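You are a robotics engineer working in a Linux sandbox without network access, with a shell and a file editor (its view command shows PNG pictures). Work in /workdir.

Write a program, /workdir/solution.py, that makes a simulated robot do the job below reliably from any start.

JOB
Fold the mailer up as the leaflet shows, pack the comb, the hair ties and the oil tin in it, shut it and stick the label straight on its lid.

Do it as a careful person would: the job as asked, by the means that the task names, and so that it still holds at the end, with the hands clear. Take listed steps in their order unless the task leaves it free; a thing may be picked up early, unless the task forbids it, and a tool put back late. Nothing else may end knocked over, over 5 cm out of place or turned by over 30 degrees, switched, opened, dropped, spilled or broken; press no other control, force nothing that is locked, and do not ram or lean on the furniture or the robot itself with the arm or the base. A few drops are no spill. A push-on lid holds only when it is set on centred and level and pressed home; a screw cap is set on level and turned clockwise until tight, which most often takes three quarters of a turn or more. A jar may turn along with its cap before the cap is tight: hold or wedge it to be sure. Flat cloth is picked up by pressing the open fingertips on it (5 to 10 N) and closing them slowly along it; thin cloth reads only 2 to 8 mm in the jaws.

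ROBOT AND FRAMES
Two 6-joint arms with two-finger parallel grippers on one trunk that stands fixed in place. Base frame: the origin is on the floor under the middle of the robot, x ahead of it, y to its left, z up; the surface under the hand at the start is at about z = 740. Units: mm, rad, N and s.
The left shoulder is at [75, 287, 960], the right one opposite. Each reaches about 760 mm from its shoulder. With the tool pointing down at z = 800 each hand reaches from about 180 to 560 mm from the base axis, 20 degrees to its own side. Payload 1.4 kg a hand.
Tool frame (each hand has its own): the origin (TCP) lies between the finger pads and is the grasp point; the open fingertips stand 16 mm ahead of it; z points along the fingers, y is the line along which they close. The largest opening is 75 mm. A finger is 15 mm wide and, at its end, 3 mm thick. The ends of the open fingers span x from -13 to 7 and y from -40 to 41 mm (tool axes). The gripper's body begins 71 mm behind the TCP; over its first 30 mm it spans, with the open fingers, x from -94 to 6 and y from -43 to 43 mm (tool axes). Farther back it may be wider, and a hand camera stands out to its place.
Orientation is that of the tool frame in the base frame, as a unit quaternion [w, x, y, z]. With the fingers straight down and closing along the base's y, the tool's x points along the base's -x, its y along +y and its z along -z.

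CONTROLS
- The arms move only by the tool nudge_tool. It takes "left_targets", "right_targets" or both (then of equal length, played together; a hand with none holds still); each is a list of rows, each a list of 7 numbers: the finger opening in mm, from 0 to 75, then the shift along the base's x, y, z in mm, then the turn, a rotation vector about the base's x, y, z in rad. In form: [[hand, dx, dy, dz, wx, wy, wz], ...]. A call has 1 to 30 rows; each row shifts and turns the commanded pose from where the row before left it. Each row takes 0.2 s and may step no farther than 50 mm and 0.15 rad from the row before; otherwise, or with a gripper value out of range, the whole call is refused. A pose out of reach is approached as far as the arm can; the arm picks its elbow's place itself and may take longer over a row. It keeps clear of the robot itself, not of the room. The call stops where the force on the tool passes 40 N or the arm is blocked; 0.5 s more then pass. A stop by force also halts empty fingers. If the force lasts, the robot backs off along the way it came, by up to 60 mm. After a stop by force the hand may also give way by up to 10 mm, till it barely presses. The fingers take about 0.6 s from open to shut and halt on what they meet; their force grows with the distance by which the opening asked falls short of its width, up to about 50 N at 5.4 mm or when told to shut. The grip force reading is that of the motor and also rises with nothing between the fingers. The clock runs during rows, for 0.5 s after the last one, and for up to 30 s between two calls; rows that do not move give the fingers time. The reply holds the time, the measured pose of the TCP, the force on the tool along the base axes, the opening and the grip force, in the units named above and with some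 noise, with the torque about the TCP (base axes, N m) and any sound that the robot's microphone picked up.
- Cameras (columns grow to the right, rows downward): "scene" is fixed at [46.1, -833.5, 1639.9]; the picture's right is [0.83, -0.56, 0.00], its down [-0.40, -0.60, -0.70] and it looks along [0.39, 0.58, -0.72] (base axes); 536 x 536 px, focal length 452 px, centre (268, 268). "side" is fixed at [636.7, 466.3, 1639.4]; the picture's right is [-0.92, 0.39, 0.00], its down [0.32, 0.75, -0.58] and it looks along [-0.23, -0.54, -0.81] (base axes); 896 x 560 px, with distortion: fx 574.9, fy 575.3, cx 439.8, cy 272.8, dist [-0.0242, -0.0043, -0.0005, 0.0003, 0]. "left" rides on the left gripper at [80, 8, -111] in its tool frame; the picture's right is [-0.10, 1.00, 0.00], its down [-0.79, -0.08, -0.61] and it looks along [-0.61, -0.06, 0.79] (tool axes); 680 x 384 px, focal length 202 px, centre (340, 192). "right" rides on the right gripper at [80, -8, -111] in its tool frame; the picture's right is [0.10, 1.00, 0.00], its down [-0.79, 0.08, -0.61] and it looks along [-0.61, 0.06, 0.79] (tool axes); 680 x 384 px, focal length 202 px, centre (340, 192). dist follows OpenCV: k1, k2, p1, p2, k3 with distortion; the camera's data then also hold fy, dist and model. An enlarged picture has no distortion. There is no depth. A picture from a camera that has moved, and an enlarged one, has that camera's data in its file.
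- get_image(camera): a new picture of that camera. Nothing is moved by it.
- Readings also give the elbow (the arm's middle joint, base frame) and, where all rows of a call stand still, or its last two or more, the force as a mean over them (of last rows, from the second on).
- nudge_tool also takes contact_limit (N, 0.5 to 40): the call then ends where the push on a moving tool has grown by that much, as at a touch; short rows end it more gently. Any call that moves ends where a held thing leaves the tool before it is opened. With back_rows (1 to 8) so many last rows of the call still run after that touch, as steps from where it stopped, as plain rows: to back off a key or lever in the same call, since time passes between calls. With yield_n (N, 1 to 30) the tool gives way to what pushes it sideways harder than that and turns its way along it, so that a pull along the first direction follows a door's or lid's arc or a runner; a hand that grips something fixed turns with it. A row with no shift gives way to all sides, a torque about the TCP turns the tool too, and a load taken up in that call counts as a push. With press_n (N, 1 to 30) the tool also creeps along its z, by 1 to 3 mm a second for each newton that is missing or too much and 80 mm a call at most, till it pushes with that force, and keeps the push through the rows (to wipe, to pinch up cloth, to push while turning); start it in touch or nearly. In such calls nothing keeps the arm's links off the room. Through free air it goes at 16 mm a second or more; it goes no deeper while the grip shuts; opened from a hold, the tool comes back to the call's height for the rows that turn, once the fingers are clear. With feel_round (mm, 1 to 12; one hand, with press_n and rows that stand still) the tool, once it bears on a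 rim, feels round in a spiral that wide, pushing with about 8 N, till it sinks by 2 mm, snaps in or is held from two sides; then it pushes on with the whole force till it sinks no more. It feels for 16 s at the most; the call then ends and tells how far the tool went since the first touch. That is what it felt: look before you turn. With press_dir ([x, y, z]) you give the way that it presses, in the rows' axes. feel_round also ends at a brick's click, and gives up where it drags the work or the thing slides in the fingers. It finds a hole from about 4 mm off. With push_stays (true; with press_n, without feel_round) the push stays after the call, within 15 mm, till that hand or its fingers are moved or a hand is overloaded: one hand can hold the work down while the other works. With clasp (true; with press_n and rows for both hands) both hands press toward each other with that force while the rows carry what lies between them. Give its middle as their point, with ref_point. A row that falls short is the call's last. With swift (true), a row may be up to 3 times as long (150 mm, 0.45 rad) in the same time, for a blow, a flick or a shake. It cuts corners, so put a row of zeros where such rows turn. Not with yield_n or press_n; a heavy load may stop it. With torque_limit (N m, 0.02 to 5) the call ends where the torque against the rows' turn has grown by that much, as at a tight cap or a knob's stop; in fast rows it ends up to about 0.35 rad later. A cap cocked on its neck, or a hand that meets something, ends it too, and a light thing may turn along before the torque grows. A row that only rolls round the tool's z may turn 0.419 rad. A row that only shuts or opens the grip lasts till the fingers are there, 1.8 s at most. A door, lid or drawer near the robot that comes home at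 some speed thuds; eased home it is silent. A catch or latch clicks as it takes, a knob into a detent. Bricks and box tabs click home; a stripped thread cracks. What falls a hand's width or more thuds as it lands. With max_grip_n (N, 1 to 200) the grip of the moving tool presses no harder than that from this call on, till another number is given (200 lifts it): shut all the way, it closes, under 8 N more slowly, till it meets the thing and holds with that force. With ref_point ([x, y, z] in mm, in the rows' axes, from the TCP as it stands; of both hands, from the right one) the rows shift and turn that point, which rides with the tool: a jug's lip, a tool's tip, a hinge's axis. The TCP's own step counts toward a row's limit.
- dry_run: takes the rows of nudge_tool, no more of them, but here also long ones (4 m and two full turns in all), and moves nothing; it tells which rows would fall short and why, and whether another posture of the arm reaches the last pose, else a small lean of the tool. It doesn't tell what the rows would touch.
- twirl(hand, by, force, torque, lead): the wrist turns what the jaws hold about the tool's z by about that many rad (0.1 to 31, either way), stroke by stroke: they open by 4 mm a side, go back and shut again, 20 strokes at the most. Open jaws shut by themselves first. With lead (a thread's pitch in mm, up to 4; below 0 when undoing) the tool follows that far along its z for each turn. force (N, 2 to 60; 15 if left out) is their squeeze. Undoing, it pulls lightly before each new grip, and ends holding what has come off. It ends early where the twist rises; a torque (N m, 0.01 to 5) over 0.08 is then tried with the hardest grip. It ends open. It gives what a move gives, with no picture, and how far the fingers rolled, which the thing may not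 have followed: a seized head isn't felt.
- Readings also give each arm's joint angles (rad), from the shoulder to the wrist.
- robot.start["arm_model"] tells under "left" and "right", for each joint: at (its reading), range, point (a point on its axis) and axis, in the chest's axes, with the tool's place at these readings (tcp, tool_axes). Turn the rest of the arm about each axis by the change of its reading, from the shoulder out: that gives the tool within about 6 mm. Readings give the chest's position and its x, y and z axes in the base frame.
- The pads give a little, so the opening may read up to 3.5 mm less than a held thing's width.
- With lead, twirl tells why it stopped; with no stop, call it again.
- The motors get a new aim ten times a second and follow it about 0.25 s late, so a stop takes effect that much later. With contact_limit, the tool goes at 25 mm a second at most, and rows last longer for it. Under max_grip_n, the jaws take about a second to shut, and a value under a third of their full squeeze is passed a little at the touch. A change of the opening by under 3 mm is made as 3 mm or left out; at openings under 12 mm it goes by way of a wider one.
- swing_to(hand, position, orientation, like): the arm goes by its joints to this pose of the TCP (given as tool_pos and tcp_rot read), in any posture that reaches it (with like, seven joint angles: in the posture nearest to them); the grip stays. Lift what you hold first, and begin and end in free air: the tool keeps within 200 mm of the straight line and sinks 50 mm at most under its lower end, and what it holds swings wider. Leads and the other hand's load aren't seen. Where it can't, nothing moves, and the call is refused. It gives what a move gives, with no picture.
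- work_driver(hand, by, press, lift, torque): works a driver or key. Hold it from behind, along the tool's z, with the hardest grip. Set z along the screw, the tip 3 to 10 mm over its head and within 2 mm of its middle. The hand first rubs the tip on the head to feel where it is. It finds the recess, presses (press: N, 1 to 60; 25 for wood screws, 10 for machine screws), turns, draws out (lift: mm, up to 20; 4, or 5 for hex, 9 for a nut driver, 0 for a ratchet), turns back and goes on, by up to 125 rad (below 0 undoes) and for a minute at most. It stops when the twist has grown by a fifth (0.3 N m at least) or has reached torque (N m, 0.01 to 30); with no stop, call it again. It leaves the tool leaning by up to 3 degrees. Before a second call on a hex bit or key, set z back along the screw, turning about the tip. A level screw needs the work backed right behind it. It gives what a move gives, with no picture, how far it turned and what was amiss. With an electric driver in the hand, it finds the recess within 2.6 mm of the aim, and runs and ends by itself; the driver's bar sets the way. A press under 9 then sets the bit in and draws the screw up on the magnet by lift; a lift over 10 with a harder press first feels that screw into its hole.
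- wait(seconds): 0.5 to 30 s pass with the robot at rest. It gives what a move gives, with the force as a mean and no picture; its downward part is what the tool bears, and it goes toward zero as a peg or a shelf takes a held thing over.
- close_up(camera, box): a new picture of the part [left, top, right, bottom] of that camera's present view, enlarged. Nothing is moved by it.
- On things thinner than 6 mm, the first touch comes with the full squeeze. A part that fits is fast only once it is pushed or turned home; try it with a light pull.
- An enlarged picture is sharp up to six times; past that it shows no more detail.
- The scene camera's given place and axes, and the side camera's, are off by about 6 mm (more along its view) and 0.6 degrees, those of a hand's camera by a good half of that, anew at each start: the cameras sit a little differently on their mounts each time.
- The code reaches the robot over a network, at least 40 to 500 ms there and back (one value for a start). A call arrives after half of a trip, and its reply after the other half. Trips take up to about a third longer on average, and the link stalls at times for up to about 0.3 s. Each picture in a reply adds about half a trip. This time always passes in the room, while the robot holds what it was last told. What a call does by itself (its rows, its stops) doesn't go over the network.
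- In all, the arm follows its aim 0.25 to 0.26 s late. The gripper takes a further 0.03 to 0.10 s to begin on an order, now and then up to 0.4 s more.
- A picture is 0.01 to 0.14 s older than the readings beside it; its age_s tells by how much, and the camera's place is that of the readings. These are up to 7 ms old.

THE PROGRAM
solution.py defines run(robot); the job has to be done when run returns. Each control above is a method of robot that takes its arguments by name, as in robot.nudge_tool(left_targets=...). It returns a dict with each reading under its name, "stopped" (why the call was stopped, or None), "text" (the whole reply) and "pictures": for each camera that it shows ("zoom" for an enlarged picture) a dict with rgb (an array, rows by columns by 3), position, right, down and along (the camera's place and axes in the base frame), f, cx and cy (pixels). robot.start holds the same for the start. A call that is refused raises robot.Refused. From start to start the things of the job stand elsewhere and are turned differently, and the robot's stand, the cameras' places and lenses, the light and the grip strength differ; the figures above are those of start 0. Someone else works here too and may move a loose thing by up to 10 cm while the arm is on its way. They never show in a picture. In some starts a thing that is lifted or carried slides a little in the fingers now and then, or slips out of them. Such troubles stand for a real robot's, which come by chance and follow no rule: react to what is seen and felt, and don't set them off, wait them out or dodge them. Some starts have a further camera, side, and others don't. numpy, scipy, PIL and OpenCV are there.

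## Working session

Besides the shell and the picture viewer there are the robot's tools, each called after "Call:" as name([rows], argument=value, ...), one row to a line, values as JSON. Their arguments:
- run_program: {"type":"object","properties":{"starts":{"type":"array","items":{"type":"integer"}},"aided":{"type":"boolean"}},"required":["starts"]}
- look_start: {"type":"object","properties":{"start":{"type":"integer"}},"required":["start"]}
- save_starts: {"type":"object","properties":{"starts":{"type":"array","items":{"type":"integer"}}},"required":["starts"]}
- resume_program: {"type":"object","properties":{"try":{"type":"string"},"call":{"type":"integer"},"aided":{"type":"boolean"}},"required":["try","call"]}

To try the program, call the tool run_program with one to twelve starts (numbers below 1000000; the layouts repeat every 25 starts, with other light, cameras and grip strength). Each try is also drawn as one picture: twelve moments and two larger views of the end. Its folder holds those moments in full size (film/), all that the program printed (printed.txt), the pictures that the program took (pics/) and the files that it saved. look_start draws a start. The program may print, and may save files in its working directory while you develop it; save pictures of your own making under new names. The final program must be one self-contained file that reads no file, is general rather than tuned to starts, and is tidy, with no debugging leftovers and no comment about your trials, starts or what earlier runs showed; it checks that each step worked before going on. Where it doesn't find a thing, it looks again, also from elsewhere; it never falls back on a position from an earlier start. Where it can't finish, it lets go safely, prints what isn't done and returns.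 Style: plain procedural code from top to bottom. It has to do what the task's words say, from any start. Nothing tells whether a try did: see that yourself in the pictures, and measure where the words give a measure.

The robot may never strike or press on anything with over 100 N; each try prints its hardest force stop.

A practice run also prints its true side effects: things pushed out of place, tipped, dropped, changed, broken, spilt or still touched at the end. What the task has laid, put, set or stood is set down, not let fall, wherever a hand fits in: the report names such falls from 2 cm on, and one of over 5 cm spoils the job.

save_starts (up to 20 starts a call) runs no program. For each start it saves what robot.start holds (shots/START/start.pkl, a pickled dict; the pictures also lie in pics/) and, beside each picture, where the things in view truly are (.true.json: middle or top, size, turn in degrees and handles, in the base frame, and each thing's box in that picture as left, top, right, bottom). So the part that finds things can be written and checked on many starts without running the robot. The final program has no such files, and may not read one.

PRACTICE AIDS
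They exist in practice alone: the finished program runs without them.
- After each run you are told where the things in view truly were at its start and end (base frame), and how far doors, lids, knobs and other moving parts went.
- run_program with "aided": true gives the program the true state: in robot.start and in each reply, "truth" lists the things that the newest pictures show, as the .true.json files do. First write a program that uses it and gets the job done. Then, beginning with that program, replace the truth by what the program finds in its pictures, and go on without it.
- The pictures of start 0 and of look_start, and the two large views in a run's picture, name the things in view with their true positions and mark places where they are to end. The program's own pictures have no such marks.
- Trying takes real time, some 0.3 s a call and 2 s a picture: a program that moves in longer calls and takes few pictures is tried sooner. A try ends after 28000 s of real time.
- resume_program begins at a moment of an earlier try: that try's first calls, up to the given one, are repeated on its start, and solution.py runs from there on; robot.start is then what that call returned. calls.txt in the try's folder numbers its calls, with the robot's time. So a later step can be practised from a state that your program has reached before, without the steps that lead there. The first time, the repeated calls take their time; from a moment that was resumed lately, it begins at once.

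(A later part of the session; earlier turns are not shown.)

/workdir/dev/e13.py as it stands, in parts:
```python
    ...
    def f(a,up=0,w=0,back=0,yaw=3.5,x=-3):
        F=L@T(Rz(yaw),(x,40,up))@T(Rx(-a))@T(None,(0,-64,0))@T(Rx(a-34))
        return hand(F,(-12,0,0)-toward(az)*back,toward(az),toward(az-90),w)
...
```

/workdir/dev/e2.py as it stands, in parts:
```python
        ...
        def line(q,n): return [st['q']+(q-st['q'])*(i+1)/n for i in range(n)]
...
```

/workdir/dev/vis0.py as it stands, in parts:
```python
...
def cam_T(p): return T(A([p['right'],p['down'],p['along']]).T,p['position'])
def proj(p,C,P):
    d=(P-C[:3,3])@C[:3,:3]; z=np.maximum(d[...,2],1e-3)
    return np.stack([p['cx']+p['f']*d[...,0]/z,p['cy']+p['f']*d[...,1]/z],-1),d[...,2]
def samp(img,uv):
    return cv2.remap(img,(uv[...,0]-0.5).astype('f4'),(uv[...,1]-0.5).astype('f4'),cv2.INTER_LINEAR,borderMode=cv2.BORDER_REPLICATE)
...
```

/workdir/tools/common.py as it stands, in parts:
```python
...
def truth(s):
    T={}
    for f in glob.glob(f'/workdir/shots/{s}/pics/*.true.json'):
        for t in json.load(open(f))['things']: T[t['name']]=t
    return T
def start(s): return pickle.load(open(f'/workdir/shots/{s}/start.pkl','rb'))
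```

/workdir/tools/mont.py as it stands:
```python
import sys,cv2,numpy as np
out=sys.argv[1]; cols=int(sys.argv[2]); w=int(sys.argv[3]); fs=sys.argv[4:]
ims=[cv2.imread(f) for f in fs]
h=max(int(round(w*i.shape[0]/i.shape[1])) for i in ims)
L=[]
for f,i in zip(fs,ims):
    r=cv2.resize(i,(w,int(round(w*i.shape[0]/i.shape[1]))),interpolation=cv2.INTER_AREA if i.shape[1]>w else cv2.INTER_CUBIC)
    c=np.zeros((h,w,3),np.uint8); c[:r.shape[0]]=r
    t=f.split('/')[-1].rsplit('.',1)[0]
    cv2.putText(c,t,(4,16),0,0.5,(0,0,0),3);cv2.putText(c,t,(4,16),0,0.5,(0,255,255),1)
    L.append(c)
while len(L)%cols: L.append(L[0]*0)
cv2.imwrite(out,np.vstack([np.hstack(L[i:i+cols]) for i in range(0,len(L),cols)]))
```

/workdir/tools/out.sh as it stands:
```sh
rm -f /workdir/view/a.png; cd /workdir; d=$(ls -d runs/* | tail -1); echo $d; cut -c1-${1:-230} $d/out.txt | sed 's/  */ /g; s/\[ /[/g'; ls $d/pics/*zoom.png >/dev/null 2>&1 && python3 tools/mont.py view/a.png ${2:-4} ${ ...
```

```bash
cd /workdir; tools/out.sh 130 3 450 6
```

```text
runs/067_start22
451/1186 hover r [7 -13 113] e [-1 0 2] F [0 0 -2] w 0.2 56 o [-2 1 0] B [0 0 0] bw=91 fw=89 llw=101 lid=91 rlw=101
451/1186 hover [20.3 6.2 97. ] 0.0 38 [812.0, 862.0] 451 0.2 [-0.2, 0.2, -1.6] [396.4 -25.4] -62.0
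452/1191 view l [-9 43 195] e [1 -2 -1] F [-4 -1 -1] w 74.9 0 o [-1 0 2] B [0 0 0] bw=91 fw=89 llw=101 lid=91 rlw=101
455/1195 laid r [7 -19 87] e [-1 0 -5] F [0 1 2] w 0.2 57 o [2 -2 0] B [0 0 0] bw=91 fw=89 llw=101 lid=91 rlw=101 tf=88
455/1195 laid [22.5 6.1 82. ] -1.0 19 [807.0, 837.0] 455 0.2 [0.9, 0.5, 1.8] [396.4 -25.4] -62.0
458/1198 shifted r [11 -19 89] e [-4 0 -3] F [-3 1 -1] w 0.2 57 o [2 -2 0] B [0 0 0] bw=91 fw=89 llw=101 lid=91 rlw=101 tf=8
458/1198 shifted [23.4 5.7 82. ] 0.0 20 [807.0, 837.0] 458 0.2 [-0.4, 3.5, -1.3] [396.4 -25.4] -62.0
459/1200 back [22.9 4.8 83. ] 0.0 21 [807.0, 838.0] 459 0.2 [0.3, -2.2, 3.0] [396.4 -25.4] -62.0
462/1207 pressed l [20 31 69] e [0 -1 2] F [1 0 7] w 0.0 44 o [-1 -1 -3] B [0 0 0] bw=91 fw=89 llw=101 lid=91 rlw=101 tf=88
462/1207 pressed [22.1 5.3 82. ] -1.0 30 [807.0, 837.0] 462 0.2 [1.4, -1.5, 1.6] [396.4 -25.4] -62.0
462/1207 MARK M
463/1208 open [21.2 5.7 82. ] -3.0 30 [806.0, 838.0] 463 12.1 [0.5, -0.6, 2.6] [396.4 -25.4] -62.0
465/1211 out [21.5 -0.1 69. ] -3.0 3 [806.0, 813.0] 465 12.2 [1.3, -1.1, -1.5] [396.4 -25.4] -62.0
470/1223 free [20.6 0.4 66. ] -3.0 2 [804.0, 808.0] 470 12.2 [1.9, -0.7, 0.4] [396.4 -25.4] -62.0
471/1223 MARK N
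472/1227 IK short right 6.3 [436.7 -26. 862. ] [34. 65.7 30.3 86.3 89.6 7.6]
474/1236 dab r [17 37 67] e [-3 2 1] F [1 -3 8] w 32.0 0 o [-2 0 1] B [0 0 0] bw=91 fw=89 llw=101 lid=91 rlw=101 tf=88
474/1236 dab [21.5 -0.1 66. ] -3.0 2 [804.0, 808.0] 474 32.0 [-2.2, -2.2, 7.6] [396.4 -25.4] -62.0
476/1239 dab r [19 19 66] e [-1 -6 0] F [0 0 12] w 32.0 0 o [-2 0 1] B [0 0 0] bw=91 fw=89 llw=101 lid=91 rlw=101 tf=88
476/1239 dab [20.6 0.4 66. ] -3.0 2 [804.0, 808.0] 476 32.0 [0.3, 0.0, 12.5] [396.4 -25.4] -62.0
478/1242 dab r [19 8 65] e [-1 -7 -1] F [1 -1 12] w 32.0 0 o [-2 0 1] B [0 0 0] bw=91 fw=89 llw=101 lid=91 rlw=101 tf=88
478/1242 dab [20.6 0.4 66. ] -3.0 2 [804.0, 808.0] 478 32.0 [-0.3, -1.0, 12.4] [396.4 -25.4] -62.0
480/1246 dab r [19 0 66] e [-1 -5 0] F [1 1 13] w 32.0 0 o [-2 0 1] B [0 0 0] bw=91 fw=89 llw=101 lid=91 rlw=101 tf=88
480/1246 dab [20.6 0.4 66. ] -3.0 2 [804.0, 808.0] 480 32.0 [1.6, -0.7, 13.0] [396.4 -25.4] -62.0
482/1249 dab r [19 -10 65] e [-1 -5 -1] F [1 0 14] w 32.0 0 o [-2 -1 1] B [0 0 0] bw=91 fw=89 llw=101 lid=91 rlw=101 tf=88
482/1249 dab [20.6 0.4 66. ] -3.0 2 [804.0, 808.0] 482 32.0 [0.8, -1.1, 13.5] [396.4 -25.4] -62.0
484/1252 dab r [19 -18 64] e [-1 -3 -2] F [1 0 11] w 32.0 0 o [-3 -1 1] B [0 0 0] bw=91 fw=89 llw=101 lid=91 rlw=101 tf=88
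484/1252 dab [20.6 0.4 66. ] -3.0 2 [804.0, 808.0] 484 32.0 [0.6, -0.4, 11.1] [396.4 -25.4] -62.0
486/1255 dab r [20 -30 64] e [0 -5 -2] F [1 0 12] w 32.0 0 o [-3 -1 1] B [0 0 0] bw=91 fw=89 llw=101 lid=91 rlw=101 tf=88
486/1255 dab [20.6 0.4 66. ] -3.0 2 [804.0, 808.0] 486 32.0 [0.5, -0.8, 12.2] [396.4 -25.4] -62.0
488/1259 dab r [18 -40 64] e [-2 -5 -2] F [1 1 12] w 32.0 0 o [-3 -2 1] B [0 0 0] bw=91 fw=89 llw=101 lid=91 rlw=101 tf=88
488/1259 dab [20.6 0.4 66. ] -3.0 2 [804.0, 808.0] 488 32.0 [1.2, -1.0, 12.4] [396.4 -25.4] -62.0
492/1266 end [20.6 0.4 66. ] -3.0 2 [804.0, 808.0] 492 32.2 [2.2, 0.4, 1.4] [396.4 -25.4] -62.0
```

View /workdir/view/a.png

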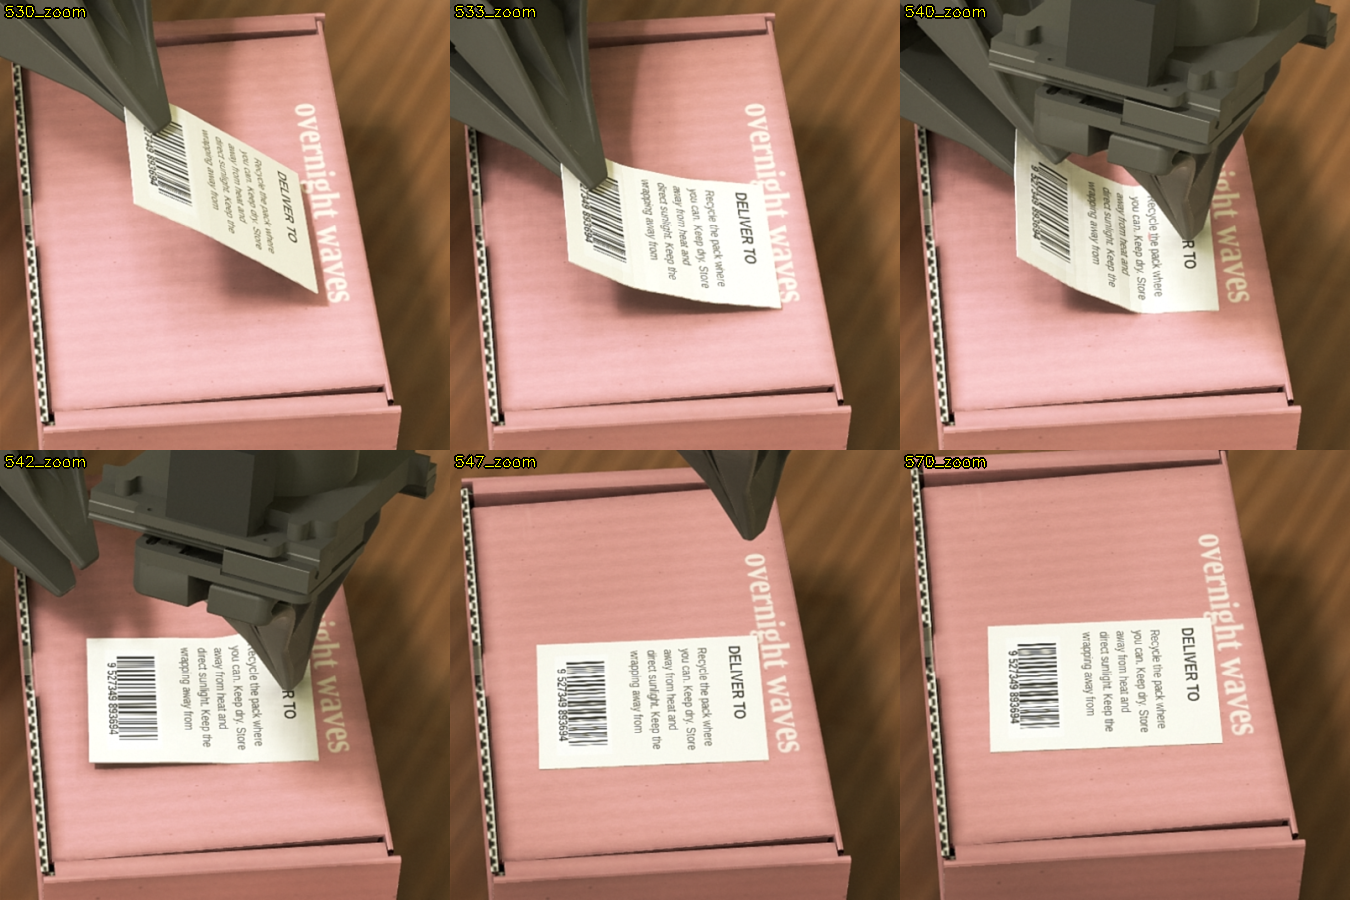

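```bash
cd /workdir
cat tools/lay.py tools/top.py tools/common.py; cat dev/e3.py; grep -n "def calibrate" -A32 dev/mot_old.py; grep -n "def seen_q" -A8 dev/mot_old.py; ls view | head -50
```

```text
import sys; sys.path.insert(0,'tools')
from common import *
exec(open('dev/kin.py').read()); exec(open('dev/vis0.py').read())
def px(P,s): P=np.asarray(P,float); return np.int32(np.stack([(650-P[...,1])*s,(950-P[...,0])*s],-1))
def rect(c,yaw,a,b,off=(0,0)): return (A([(-a,-b),(a,-b),(a,b),(-a,b)])/2+off)@Rz(yaw)[:2,:2].T+c[:2]
big=np.full((950,1300,3),255,np.uint8); ims=[]
for s in range(25):
    t=truth(s); im=np.full((285,390,3),255,np.uint8)
    for I,k in((im,.3),(big,1)):
        m=t['mailer']; 
        if I is im: cv2.polylines(I,[px(OUT@Rz(m['yaw'])[:2,:2].T+m['centre'][:2],k)],True,(180,100,255))
        for n,c in(('comb',(0,200,220)),('hair ties',(160,160,0)),('oil tin',(0,0,160))):
            if n in t: cv2.polylines(I,[px(rect(A(t[n]['centre']),t[n]['yaw'],*t[n]['size'][:2]),k)],True,c)
        if 'label' in t:
            l=t['label']; cv2.polylines(I,[px(rect(A(l['centre']),l['yaw'],120,118,(0,43)),k)],True,(0,0,0)); cv2.polylines(I,[px(rect(A(l['centre']),l['yaw'],60,80),k)],True,(120,120,120))
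            if I is big: cv2.putText(I,str(s),tuple(map(int,px(l['centre'][:2],1))),0,.5,(255,0,0))
        cv2.line(I,tuple(map(int,px((150,-400),k))),tuple(map(int,px((150,400),k))),(0,0,0))
    cv2.putText(im,str(s),(5,20),0,.6,(0,0,0)); cv2.rectangle(im,(0,0),(389,284),(200,200,200)); ims.append(im)
    print(s,t['mailer']['centre'][:2],t['mailer']['yaw'],t.get('label',{}).get('centre'),t.get('label',{}).get('yaw'))
for x in range(0,950,100): cv2.line(big,tuple(map(int,px((x,-650),1))),tuple(map(int,px((x,650),1))),(220,220,220)); cv2.putText(big,str(x),tuple(map(int,px((x,640),1))),0,.4,(0,0,0))
for y in range(-600,650,100): cv2.line(big,tuple(map(int,px((0,y),1))),tuple(map(int,px((950,y),1))),(220,220,220)); cv2.putText(big,str(y),tuple(map(int,px((20,y),1))),0,.4,(0,0,0))
cv2.imwrite('view/a.png',np.vstack([np.hstack(ims[i:i+5]) for i in range(0,25,5)])); cv2.imwrite('view/b.png',big)
import sys; sys.path.insert(0,'tools')
from geo import *
k=0.2; xs=1100-np.arange(int(1200*k))/k; ys=950-np.arange(int(1900*k))/k
G=np.stack(np.broadcast_arrays(xs[:,None],ys[None,:],740.),-1); ims=[]
for s in range(25):
    st=start(s); im=np.zeros(G.shape,'u1'); have=np.zeros(G.shape[:2])
    for c in('left','right','scene','side'):
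        p=st['pictures'][c]; uv,d=proj(p,cam_T(p),G); H,W=p['rgb'].shape[:2]; ok=(d>10)&(uv[...,0]>0)&(uv[...,0]<W)&(uv[...,1]>0)&(uv[...,1]<H)
        v=samp(p['rgb'],uv); f=v.astype(float); wood=(f[...,0]>1.35*f[...,2]+5)
        sc=ok*(1+wood*1.0); m=(sc>=have)&ok; im[m]=v[m]; have[m]=sc[m]
    im=im[...,::-1].copy()
    for y in(-600,0,600): cv2.line(im,(int((950-y)*k),0),(int((950-y)*k),300),(255,255,0))
    for x in(150,800): cv2.line(im,(0,int((1100-x)*k)),(400,int((1100-x)*k)),(255,255,0))
    cv2.putText(im,str(s),(5,20),0,.6,(255,255,255),2); ims.append(im)
cv2.imwrite('view/a.png',np.vstack([np.hstack(ims[i:i+5]) for i in range(0,25,5)]))
import json,pickle,glob,numpy as np,cv2
def truth(s):
    T={}
    for f in glob.glob(f'/workdir/shots/{s}/pics/*.true.json'):
        for t in json.load(open(f))['things']: T[t['name']]=t
    return T
def start(s): return pickle.load(open(f'/workdir/shots/{s}/start.pkl','rb'))
def run(robot):
    setup(robot)
    park={'left':T(DOWN,(300,420,980)),'right':T(DOWN,(260,-420,980))}
    move(left=park['left'])
    for h,s in(('right',-1),('left',1)):
        for R,p in [(DOWN,(400,0,900)),(DOWN,(400,0,820)),(DOWN,(400,0,900)),(Rz(-45*s)@DOWN,(350,-30*s,860)),(Rz(-90*s)@DOWN,(330,-60*s,860)),(Rz(-130*s)@DOWN,(400,-60*s,840)),(Rz(-45*s)@DOWN,(350,-30*s,860)),
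                    (Ry(-30)@DOWN,(420,0,830)),(Rz(-60*s)@Ry(-40)@DOWN,(350,30*s,820)),(Rx(-40*s)@DOWN,(350,0,830)),(Rz(-60*s)@Rx(30*s)@DOWN,(350,0,860)),(Rz(30*s)@DOWN,(380,100*s,860)),(Rz(60*s)@DOWN,(330,130*s,860)),(Rz(-20*s)@Ry(-20)@DOWN,(480,70*s,880)),(Rz(-90*s)@DOWN,(330,180*s,860)),(Rz(-90*s)@Ry(-40)@DOWN,(400,160*s,840))]:
            G=T(R,p); move(rest=5,**{h:G}); M=here(h)
            say(h,M[:3,3]-G[:3,3],np.degrees(ARM[h]['q']-ARM[h]['qd'])); shot(h,tag='cal')
        move(**{h:park[h]})
    move(left=T(Rz(-90)@Ry(-45)@DOWN,(350,130,1000)),right=T(DOWN,(350,-100,960)),rest=4)
    for w in (75,0):
        grip(right=w)
        shot('left',(230,20,480,260),'g')
    move(right=T(Rz(90)@DOWN,(350,-60,960)),rest=4)
    for w in (0,75):
        grip(right=w)
        shot('left',(230,20,480,260),'g')
    shot('right',(250,130,430,260),'g')
    dump()
26:def calibrate(views,B):
27-    from scipy.optimize import least_squares
28-    prior=np.r_[[2.5]*6,5,5,5,.7,.7,.7,3,3,3,.35,.35,.35]
29-    def res(x):
30-        Bx=B@T(Rz(x[2]),(x[0],x[1],0)); cal=dict(left=x[3:21],right=x[21:]); out=[x[3:]/np.r_[prior,prior]]
31-        for h,q,C in views:
32-            a=true_fk(h,q,cal[h]); b=Bx@C@np.linalg.inv(mount(h,cal[h]))
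33-            out.append(np.r_[(a[:3,3]-b[:3,3])/0.8,np.degrees(rvec(a[:3,:3]@b[:3,:3].T))/0.2])
34-        return np.concatenate(out)
35-    r=least_squares(res,np.r_[0,0,0,ARM['left']['cal'],ARM['right']['cal']],loss='soft_l1',f_scale=2); x=r.x
36-    ARM['left']['cal'],ARM['right']['cal']=x[3:21],x[21:]
37-    say('cal',x[:3],x[3:21],x[21:],np.sqrt(np.mean(r.fun[36:]**2)))
38-    return B@T(Rz(x[2]),(x[0],x[1],0))
39-def trim(*hs,tol=1.2,n=3):
40-    for _ in range(n):
41-        bad=[h for h in hs if gap(here(h),aim(h))[0]>tol]
42-        if not bad: return
43-        for h in bad:
44-            a=ARM[h]; e=a['qd']-a['q']; big=np.abs(e)>np.radians([0.08,0.1,0.1,0.2,0.25,0.4])
45-            same=e*a['lead']>0
46-            a['extra']=np.where(big,np.where(same,a['extra']+0.8*e,0),a['extra']); a['lead']=np.where(big,np.sign(e),a['lead'])
47-        play({h:[ARM[h]['qd']] for h in bad},2)
48-def tool(z,x):
49-    z=unit(z); x=unit(A(x)-z*(z@A(x))); return A([x,np.cross(z,x),z]).T
50-def tip(R,p,at=(0,0,16)): return T(R,A(p)-R@A(at))
51-def angles():
52-    return {t['name'][7:]:t['now'] for t in S['r'].get('truth',[]) if 'now' in t and abs(t['now'])>0}
53-def true_ik(h,G,q):
54-    a=ARM[h]
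55-    for _ in range(2):
56-        q,e=ik(a,G@np.linalg.inv(true_fk(h,q))@fk(a,q),q,0.04)
57-    return q,e
58-def here(h): return true_fk(h,ARM[h]['q'])
23:def seen_q(h,p):
24-    a=ARM[h]
25-    return ik(a,cam_T(p)@np.linalg.inv(a['cam']),a['q'],-0.1)[0]-PLAY*a['lead']
26-def calibrate(views,B):
27-    from scipy.optimize import least_squares
28-    prior=np.r_[[2.5]*6,5,5,5,.7,.7,.7,3,3,3,.35,.35,.35]
29-    def res(x):
30-        Bx=B@T(Rz(x[2]),(x[0],x[1],0)); cal=dict(left=x[3:21],right=x[21:]); out=[x[3:]/np.r_[prior,prior]]
31-        for h,q,C in views:
a.png
b.png
scenes0.png
scenes1.png
scenes2.png
top_scene.png
top_side.png
```

```bash
cd /workdir; cat > tools/top2.py <<'E'
import sys; sys.path.insert(0,'tools')
from common import *
exec(open('dev/kin.py').read()); exec(open('dev/vis0.py').read())
k=0.27; xs=1000-np.arange(int(1000*k))/k; ys=750-np.arange(int(1400*k))/k
G=np.stack(np.broadcast_arrays(xs[:,None],ys[None,:],740.),-1); ims=[]
for s in range(25):
    st=start(s); im=np.zeros(G.shape,'u1'); have=np.zeros(G.shape[:2])
    for c in('left','right','scene','side'):
        p=st['pictures'][c]; uv,d=proj(p,cam_T(p),G); H,W=p['rgb'].shape[:2]; ok=(d>10)&(uv[...,0]>0)&(uv[...,0]<W)&(uv[...,1]>0)&(uv[...,1]<H)
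        v=samp(p['rgb'],uv); f=v.astype(float); wood=(f[...,0]>1.15*f[...,1]+5)
        sc=ok*(1+wood*1.0); m=(sc>=have)&ok; im[m]=v[m]; have[m]=sc[m]
    im=im[...,::-1].copy()
    for y in(-300,0,300,600): cv2.line(im,(int((750-y)*k),0),(int((750-y)*k),300),(255,255,0))
    for x in(200,400,600): cv2.line(im,(0,int((1000-x)*k)),(400,int((1000-x)*k)),(255,255,0))
    cv2.putText(im,str(s),(5,20),0,.6,(255,255,255),2); ims.append(im)
cv2.imwrite('view/a.png',np.vstack([np.hstack(ims[i:i+5]) for i in range(0,25,5)]))
E
python3 tools/top2.py; python3 - <<'E'
import sys; sys.path.insert(0,'tools')
from common import *
for s in range(25):
    t=truth(s); f=lambda n:'%s'%([int(v) for v in t[n]['centre'][:2]]+[int(t[n]['yaw'])]) if n in t else '-'
    st=start(s)
    print(s,f('mailer'),f('comb'),f('hair ties'),f('oil tin'),f('label'),f('leaflet'),np.round(st['pictures']['scene']['position']).astype(int),np.round(st['pictures']['side']['position']).astype(int),st['chest position'][2])
print(t['leaflet'],sorted(set(n for s in range(25) for n in truth(s) if 'mailer' not in n)))
E
```

```text
0 [277, -119, -109] [609, -22, -86] [272, 241, -31] [508, 249, 157] [472, -350, -115] - [  46 -834 1640] [ 637  466 1639] 960.0
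1 [413, -140, -100] [575, 231, 58] [382, 171, -10] [404, 289, 98] [590, -444, -73] - [ 160 -963 1435] [ -156 -1937  2157] 960.1
2 [301, -119, -90] [474, 107, 161] [429, 211, 128] [624, 78, 109] [447, -387, -57] - [  177 -1016  1469] [   52 -1649  1853] 960.1
3 [345, -126, -61] [359, 211, -109] [512, 306, -10] [543, 161, -37] [529, -373, -83] - [ 553 -993 1503] [  51  542 1752] 959.9
4 [357, -96, -108] [647, 220, 93] [401, 236, -80] [521, 155, -38] [526, -399, -72] - [ 104 -903 1414] [ 106  536 1716] 960.0
5 [359, -80, -79] [708, 198, 70] [546, 173, -138] [555, 290, -173] [570, -483, -78] - [  -27 -1232  1670] [ 810 -939 1489] 960.1
6 [291, -47, -75] [561, 274, 129] [353, 330, -87] [438, 227, -38] [375, -365, -63] - [  43 -882 1376] [ 700 -848 1375] 960.1
7 [293, 45, -60] [662, 291, -175] [491, 330, 46] [620, 42, -63] [438, -253, -118] - [ 690 -604 1715] [ -87 -742 1997] 960.0
8 [292, -73, -53] [252, 272, -11] [445, 343, -72] [319, 370, 65] [487, -290, -102] - [ 180 -877 1481] [ 762 -674 1576] 960.1
9 [404, -16, 54] [534, 287, 29] [685, 111, -109] [349, 300, -69] [373, -297, -101] - [ 795 -736 1597] [ -21 -707 1597] 960.1
10 [402, -47, -71] [423, 330, 163] [624, 222, -2] [471, 206, 54] [477, -351, -95] - [  102 -1122  1877] [ -70  358 1826] 959.9
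11 [388, 136, -50] [299, 467, -168] [494, 578, -123] [247, 603, -173] [729, 24, -41] - [ 832 -526 1570] [ 1304 -1452  2269] 959.8
12 [279, 59, -102] [674, 303, 72] [432, 342, -11] [653, 105, 38] [524, -231, -83] - [  176 -1051  1858] [ 770  517 1640] 960.1
13 [308, 137, -122] [667, 275, -27] [625, 391, 176] [351, 429, -60] [506, -213, -126] - [  57 -758 1439] [ -673 -1012  1832] 960.1
14 [306, -66, -80] [593, 216, 172] [472, 206, 88] [342, 245, -24] [482, -284, -115] - [  60 -837 1574] [  757 -1230  2240] 960.0
15 [361, -56, -88] [603, 293, -20] [307, 278, 171] [532, 446, 32] [603, -332, -82] - [ 244 -908 1468] [ 823  584 1698] 960.1
16 [338, -103, -83] [498, 144, -156] [356, 193, 5] [628, 67, 13] [379, -437, -67] - [  60 -784 1479] [ 629  534 1658] 960.2
17 [250, -3, -86] [478, 421, 42] [452, 268, -3] [627, 221, -142] [502, -307, -88] - [ 317 -933 1462] [  305 -1522  1932] 959.9
18 [262, -7, -96] [428, 242, 99] [537, 376, 158] [629, 63, 169] [468, -241, -98] - [  147 -1221  1616] [  687 -1540  1819] 960.1
19 [327, -105, -90] [544, 324, -63] [359, 296, 179] [495, 170, -13] [491, -329, -103] - [  38 -888 1443] [ -221 -1477  1828] 959.9
20 [285, -35, -71] [654, 158, 17] [397, 272, -109] [494, 217, 150] [554, -376, -77] - [  261 -1037  1503] [ 752  561 1734] 960.0
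21 [316, -50, -116] [577, 112, -125] [326, 265, -70] [526, 315, -68] [344, -419, -76] - [ 615 -641 1628] [ 331  560 1628] 960.1
22 [313, -4, -68] [619, 320, 14] [435, 397, 43] [360, 240, -49] [412, -304, -96] - [ 638 -666 1512] [ 144  599 1608] 960.0
23 [361, 25, -91] [789, 334, -163] [533, 404, -148] [710, 163, 39] [629, -253, -55] - [ 247  603 1682] [ 724 -575 1676] 959.9
24 [494, 80, 149] [629, 298, 102] [371, 415, 171] [713, 153, -74] [554, -303, -91] - [ 112 -526 1655] [-181 -921 2221] 960.0Traceback (most recent call last):
  File "<stdin>", line 7, in <module>
KeyError: 'leaflet'
```

View /workdir/view/a.png

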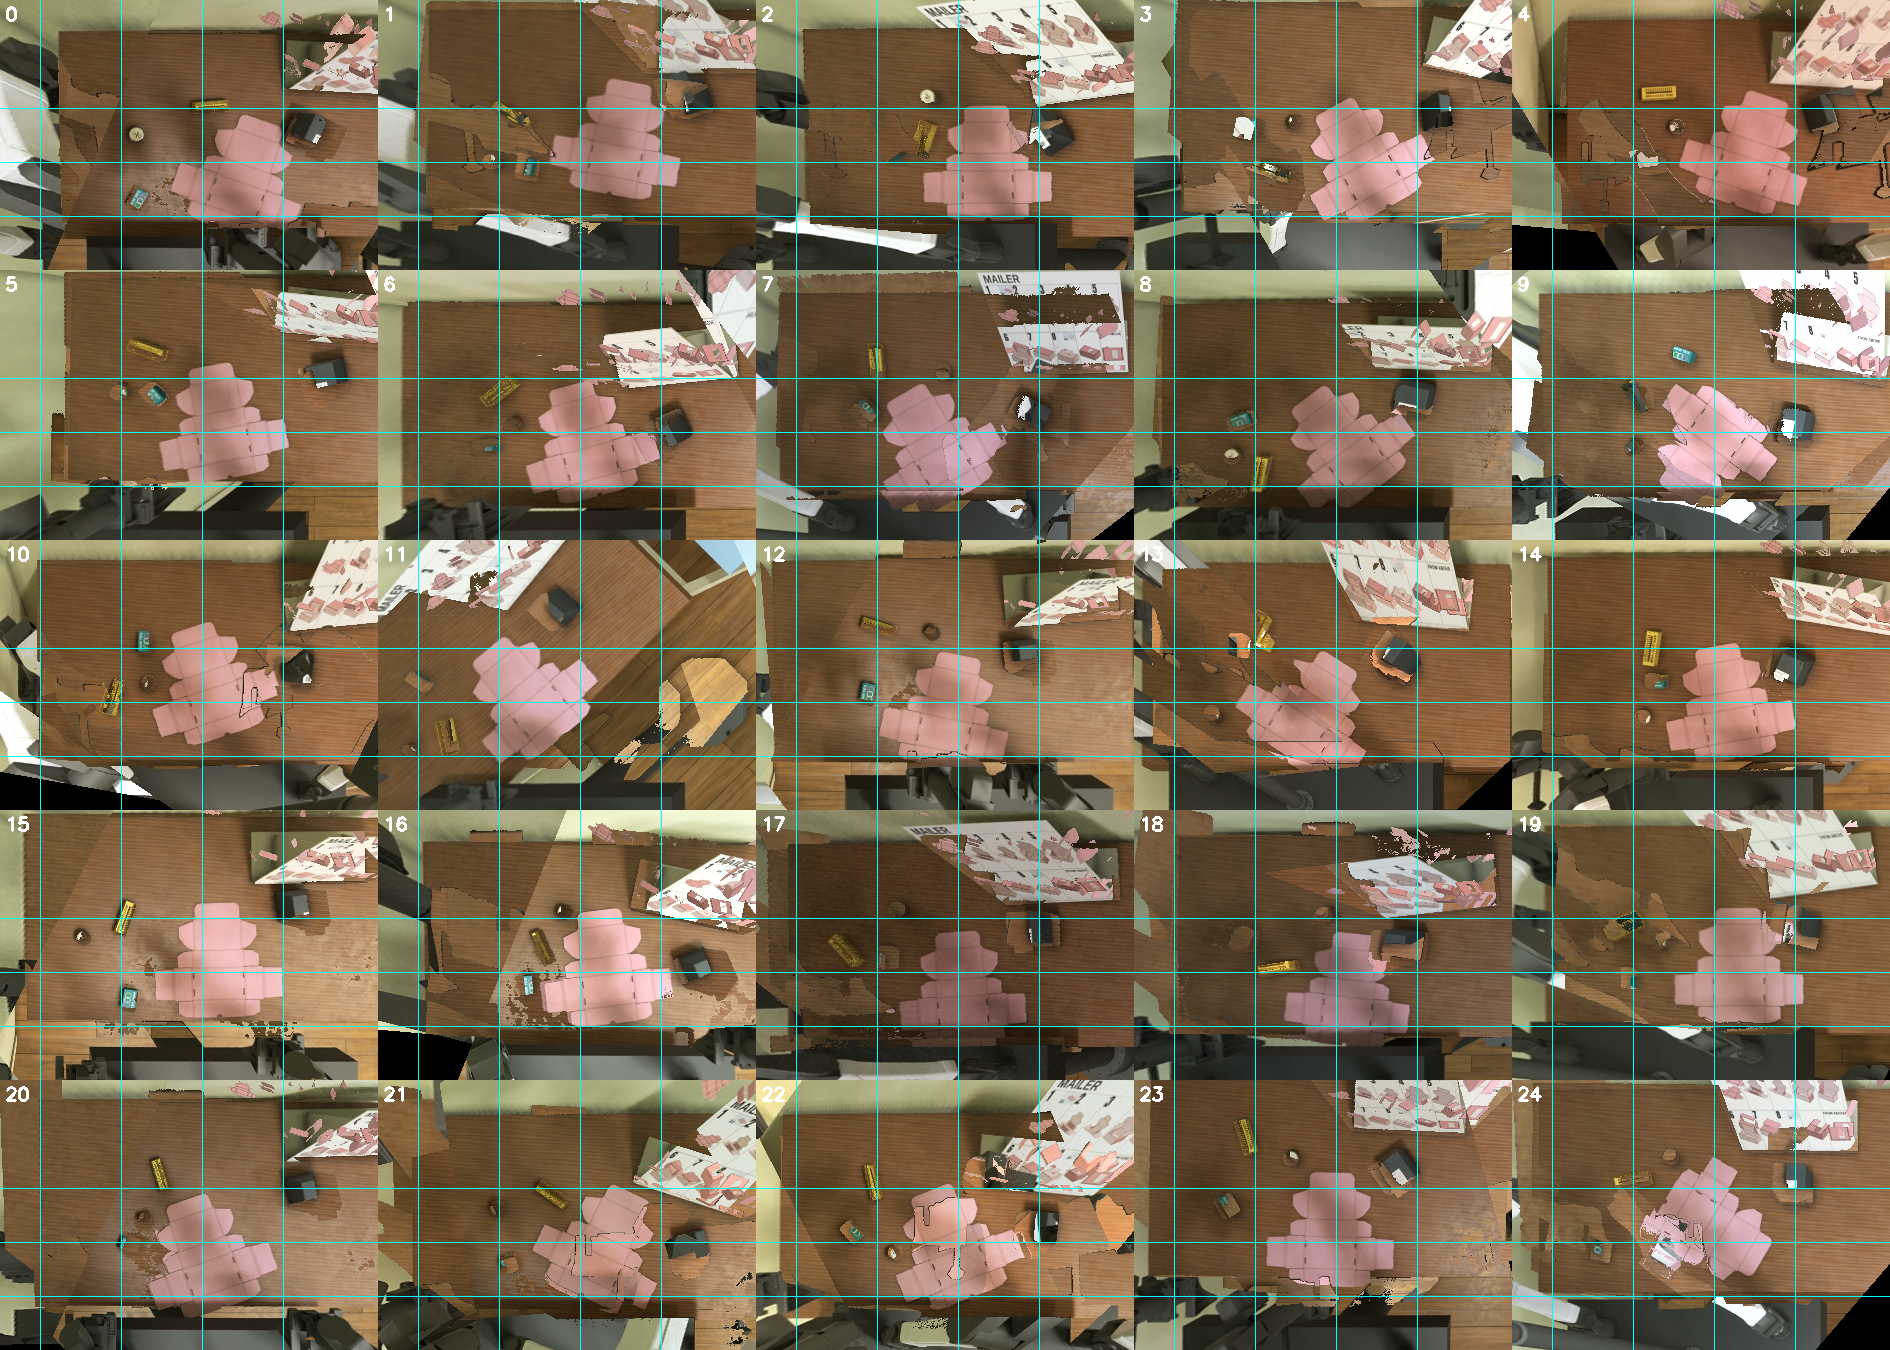

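```bash
cd /workdir; for n in 044 048 050 057 059 060 061; do echo "--- $n"; sed -n '/^def steps/,$p' runs/${n}_start22/solution.py | cut -c1-330; done; python3 - <<'E'
import sys; sys.path.insert(0,'tools')
from common import *
for s in range(25):
    st=start(s)
    print(s,[(c[:2],p['rgb'].shape[:2],round(p['f']),'D' if 'dist' in p else '') for c,p in st['pictures'].items()])
print([ (k,v) for k,v in start(0)['pictures']['side'].items() if k!='rgb'])
E
```

```text
--- 044
--- 048
def steps():
    take_wall('left'); drag('left',station(358,150,-105),14); mark('D')
    fold_ear('right','back'); need('right back ear',70,105); swing(right=REST['right']); drag('left',station(362,135,-90),14); fold_ear('right','front'); need('right front ear',70,105); mark('E')
    roll_side('right',150); both(); mark('F')
def run(robot):
    resume(robot,BLOB); steps(); dump()
--- 050
def steps():
    finish_back(); mark('C')
    take_wall('left'); drag('left',station(358,150,-105),14); mark('D')
    fold_ear('right','back'); need('right back ear',70,105); swing(right=REST['right']); drag('left',station(362,135,-90),14); fold_ear('right','front'); need('right front ear',70,105); mark('E')
    roll_side('right',100); both(); mark('F')
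def run(robot):
    resume(robot,BLOB); steps(); dump()
--- 057
def steps():
    take_wall('right'); drag('right',station(375,-70,-75),14); fold_ear('left','back'); swing(left=REST['left']); mark('I')
    drag('right',station(375,-65,-88),14); fold_ear('left','front'); mark('J')
    roll_side('left',False); swing(**REST); both(); mark('K')
def run(robot):
    resume(robot,BLOB); steps(); dump()
--- 059
def steps():
    clear_wing('left'); roll_side('left',False); swing(**REST); both(); mark('K')
def run(robot):
    resume(robot,BLOB); steps(); dump()
--- 060
def steps():
    take_wall('right'); drag('right',station(360,40,-42)); leave_wall('right'); swing(right=REST['right'])
    for n in GOODS: pack(n)
    swing(left=REST['left']); zoom('side',pt(S['B'],(0,0,30)),130); mark('P')
    take_wall('left'); drag('left',station(365,70,-90),14); fold_wing('right'); leave_wall('left'); mark('W')
    take_wall('right'); drag('right',station(365,-60,-85),14); fold_wing('left'); both(); mark('W2')
    drag('right',station(393,-38,-55),14); crease('left','flap',(55,274),(-.57,-.82,0),(1,-1,0),88,6); S['bends']['flap']=50; mark('F')
    swing(left=REST['left']); leave_wall('right'); shut('left'); swing(**REST); both()
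def run(robot):
    resume(robot,BLOB); S['late']=1; steps(); dump()
--- 061
def steps():
    swing(left=REST['left']); drag('right',station(393,-30,-55)); leave_wall('right'); pin('right'); crease('left','flap',(55,274),(-.57,-.82,0),(1,-1,0),88,6); S['bends']['flap']=50; mark('F')
    shut('left'); swing(**REST); both(); mark('S')
def run(robot):
    resume(robot,BLOB); S['late']=1; steps(); dump()
0 [('sc', (536, 536), 452, ''), ('ri', (384, 680), 202, ''), ('le', (384, 680), 202, ''), ('si', (560, 896), 575, 'D')]
1 [('sc', (536, 536), 474, ''), ('ri', (384, 680), 202, ''), ('le', (384, 680), 202, ''), ('si', (560, 896), 747, 'D')]
2 [('sc', (536, 536), 478, ''), ('ri', (384, 680), 202, ''), ('le', (384, 680), 202, ''), ('si', (560, 896), 747, 'D')]
3 [('sc', (536, 536), 519, ''), ('ri', (384, 680), 202, ''), ('le', (384, 680), 202, ''), ('si', (560, 896), 612, 'D')]
4 [('sc', (536, 536), 566, ''), ('ri', (384, 680), 202, ''), ('le', (384, 680), 202, ''), ('si', (560, 896), 512, 'D')]
5 [('sc', (536, 536), 634, ''), ('ri', (384, 680), 202, ''), ('le', (384, 680), 202, ''), ('si', (560, 896), 507, 'D')]
6 [('sc', (536, 536), 477, ''), ('ri', (384, 680), 202, ''), ('le', (384, 680), 202, ''), ('si', (560, 896), 560, 'D')]
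7 [('sc', (536, 536), 474, ''), ('ri', (384, 680), 202, ''), ('le', (384, 680), 202, ''), ('si', (560, 896), 747, 'D')]
8 [('sc', (536, 536), 603, ''), ('ri', (384, 680), 202, ''), ('le', (384, 680), 202, ''), ('si', (560, 896), 493, 'D')]
9 [('sc', (536, 536), 533, ''), ('ri', (384, 680), 202, ''), ('le', (384, 680), 202, ''), ('si', (560, 896), 747, 'D')]
10 [('sc', (536, 536), 708, ''), ('ri', (384, 680), 202, ''), ('le', (384, 680), 202, ''), ('si', (560, 896), 624, 'D')]
11 [('sc', (536, 536), 450, ''), ('ri', (384, 680), 202, ''), ('le', (384, 680), 202, ''), ('si', (560, 896), 747, 'D')]
12 [('sc', (536, 536), 654, ''), ('ri', (384, 680), 202, ''), ('le', (384, 680), 202, ''), ('si', (560, 896), 546, 'D')]
13 [('sc', (536, 536), 431, ''), ('ri', (384, 680), 202, ''), ('le', (384, 680), 202, ''), ('si', (560, 896), 747, 'D')]
14 [('sc', (536, 536), 524, ''), ('ri', (384, 680), 202, ''), ('le', (384, 680), 202, ''), ('si', (560, 896), 747, 'D')]
15 [('sc', (536, 536), 464, ''), ('ri', (384, 680), 202, ''), ('le', (384, 680), 202, ''), ('si', (560, 896), 552, 'D')]
16 [('sc', (536, 536), 560, ''), ('ri', (384, 680), 202, ''), ('le', (384, 680), 202, ''), ('si', (560, 896), 657, 'D')]
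17 [('sc', (536, 536), 628, ''), ('ri', (384, 680), 202, ''), ('le', (384, 680), 202, ''), ('si', (560, 896), 747, 'D')]
18 [('sc', (536, 536), 677, ''), ('ri', (384, 680), 202, ''), ('le', (384, 680), 202, ''), ('si', (560, 896), 747, 'D')]
19 [('sc', (536, 536), 460, ''), ('ri', (384, 680), 202, ''), ('le', (384, 680), 202, ''), ('si', (560, 896), 747, 'D')]
20 [('sc', (536, 536), 544, ''), ('ri', (384, 680), 202, ''), ('le', (384, 680), 202, ''), ('si', (560, 896), 686, 'D')]
21 [('sc', (536, 536), 496, ''), ('ri', (384, 680), 202, ''), ('le', (384, 680), 202, ''), ('si', (560, 896), 543, 'D')]
22 [('sc', (536, 536), 528, ''), ('ri', (384, 680), 202, ''), ('le', (384, 680), 202, ''), ('si', (560, 896), 545, 'D')]
23 [('sc', (536, 536), 566, ''), ('ri', (384, 680), 202, ''), ('le', (384, 680), 202, ''), ('si', (560, 896), 529, 'D')]
24 [('sc', (536, 536), 474, ''), ('ri', (384, 680), 202, ''), ('le', (384, 680), 202, ''), ('si', (560, 896), 747, 'D')]
[('position', array([ 636.7,  466.3, 1639.4])), ('right', array([-0.9206,  0.3905,  0.    ])), ('down', array([ 0.3168,  0.7468, -0.5847])), ('along', array([-0.2283, -0.5383, -0.8112])), ('f', 574.9), ('cx', 439.8), ('cy', 272.8), ('fy', 575.3), ('dist', array([-0.0242, -0.0043, -0.0005,  0.0003,  0.    ])), ('model', 'radial'), ('age_s', 0.025)]
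```

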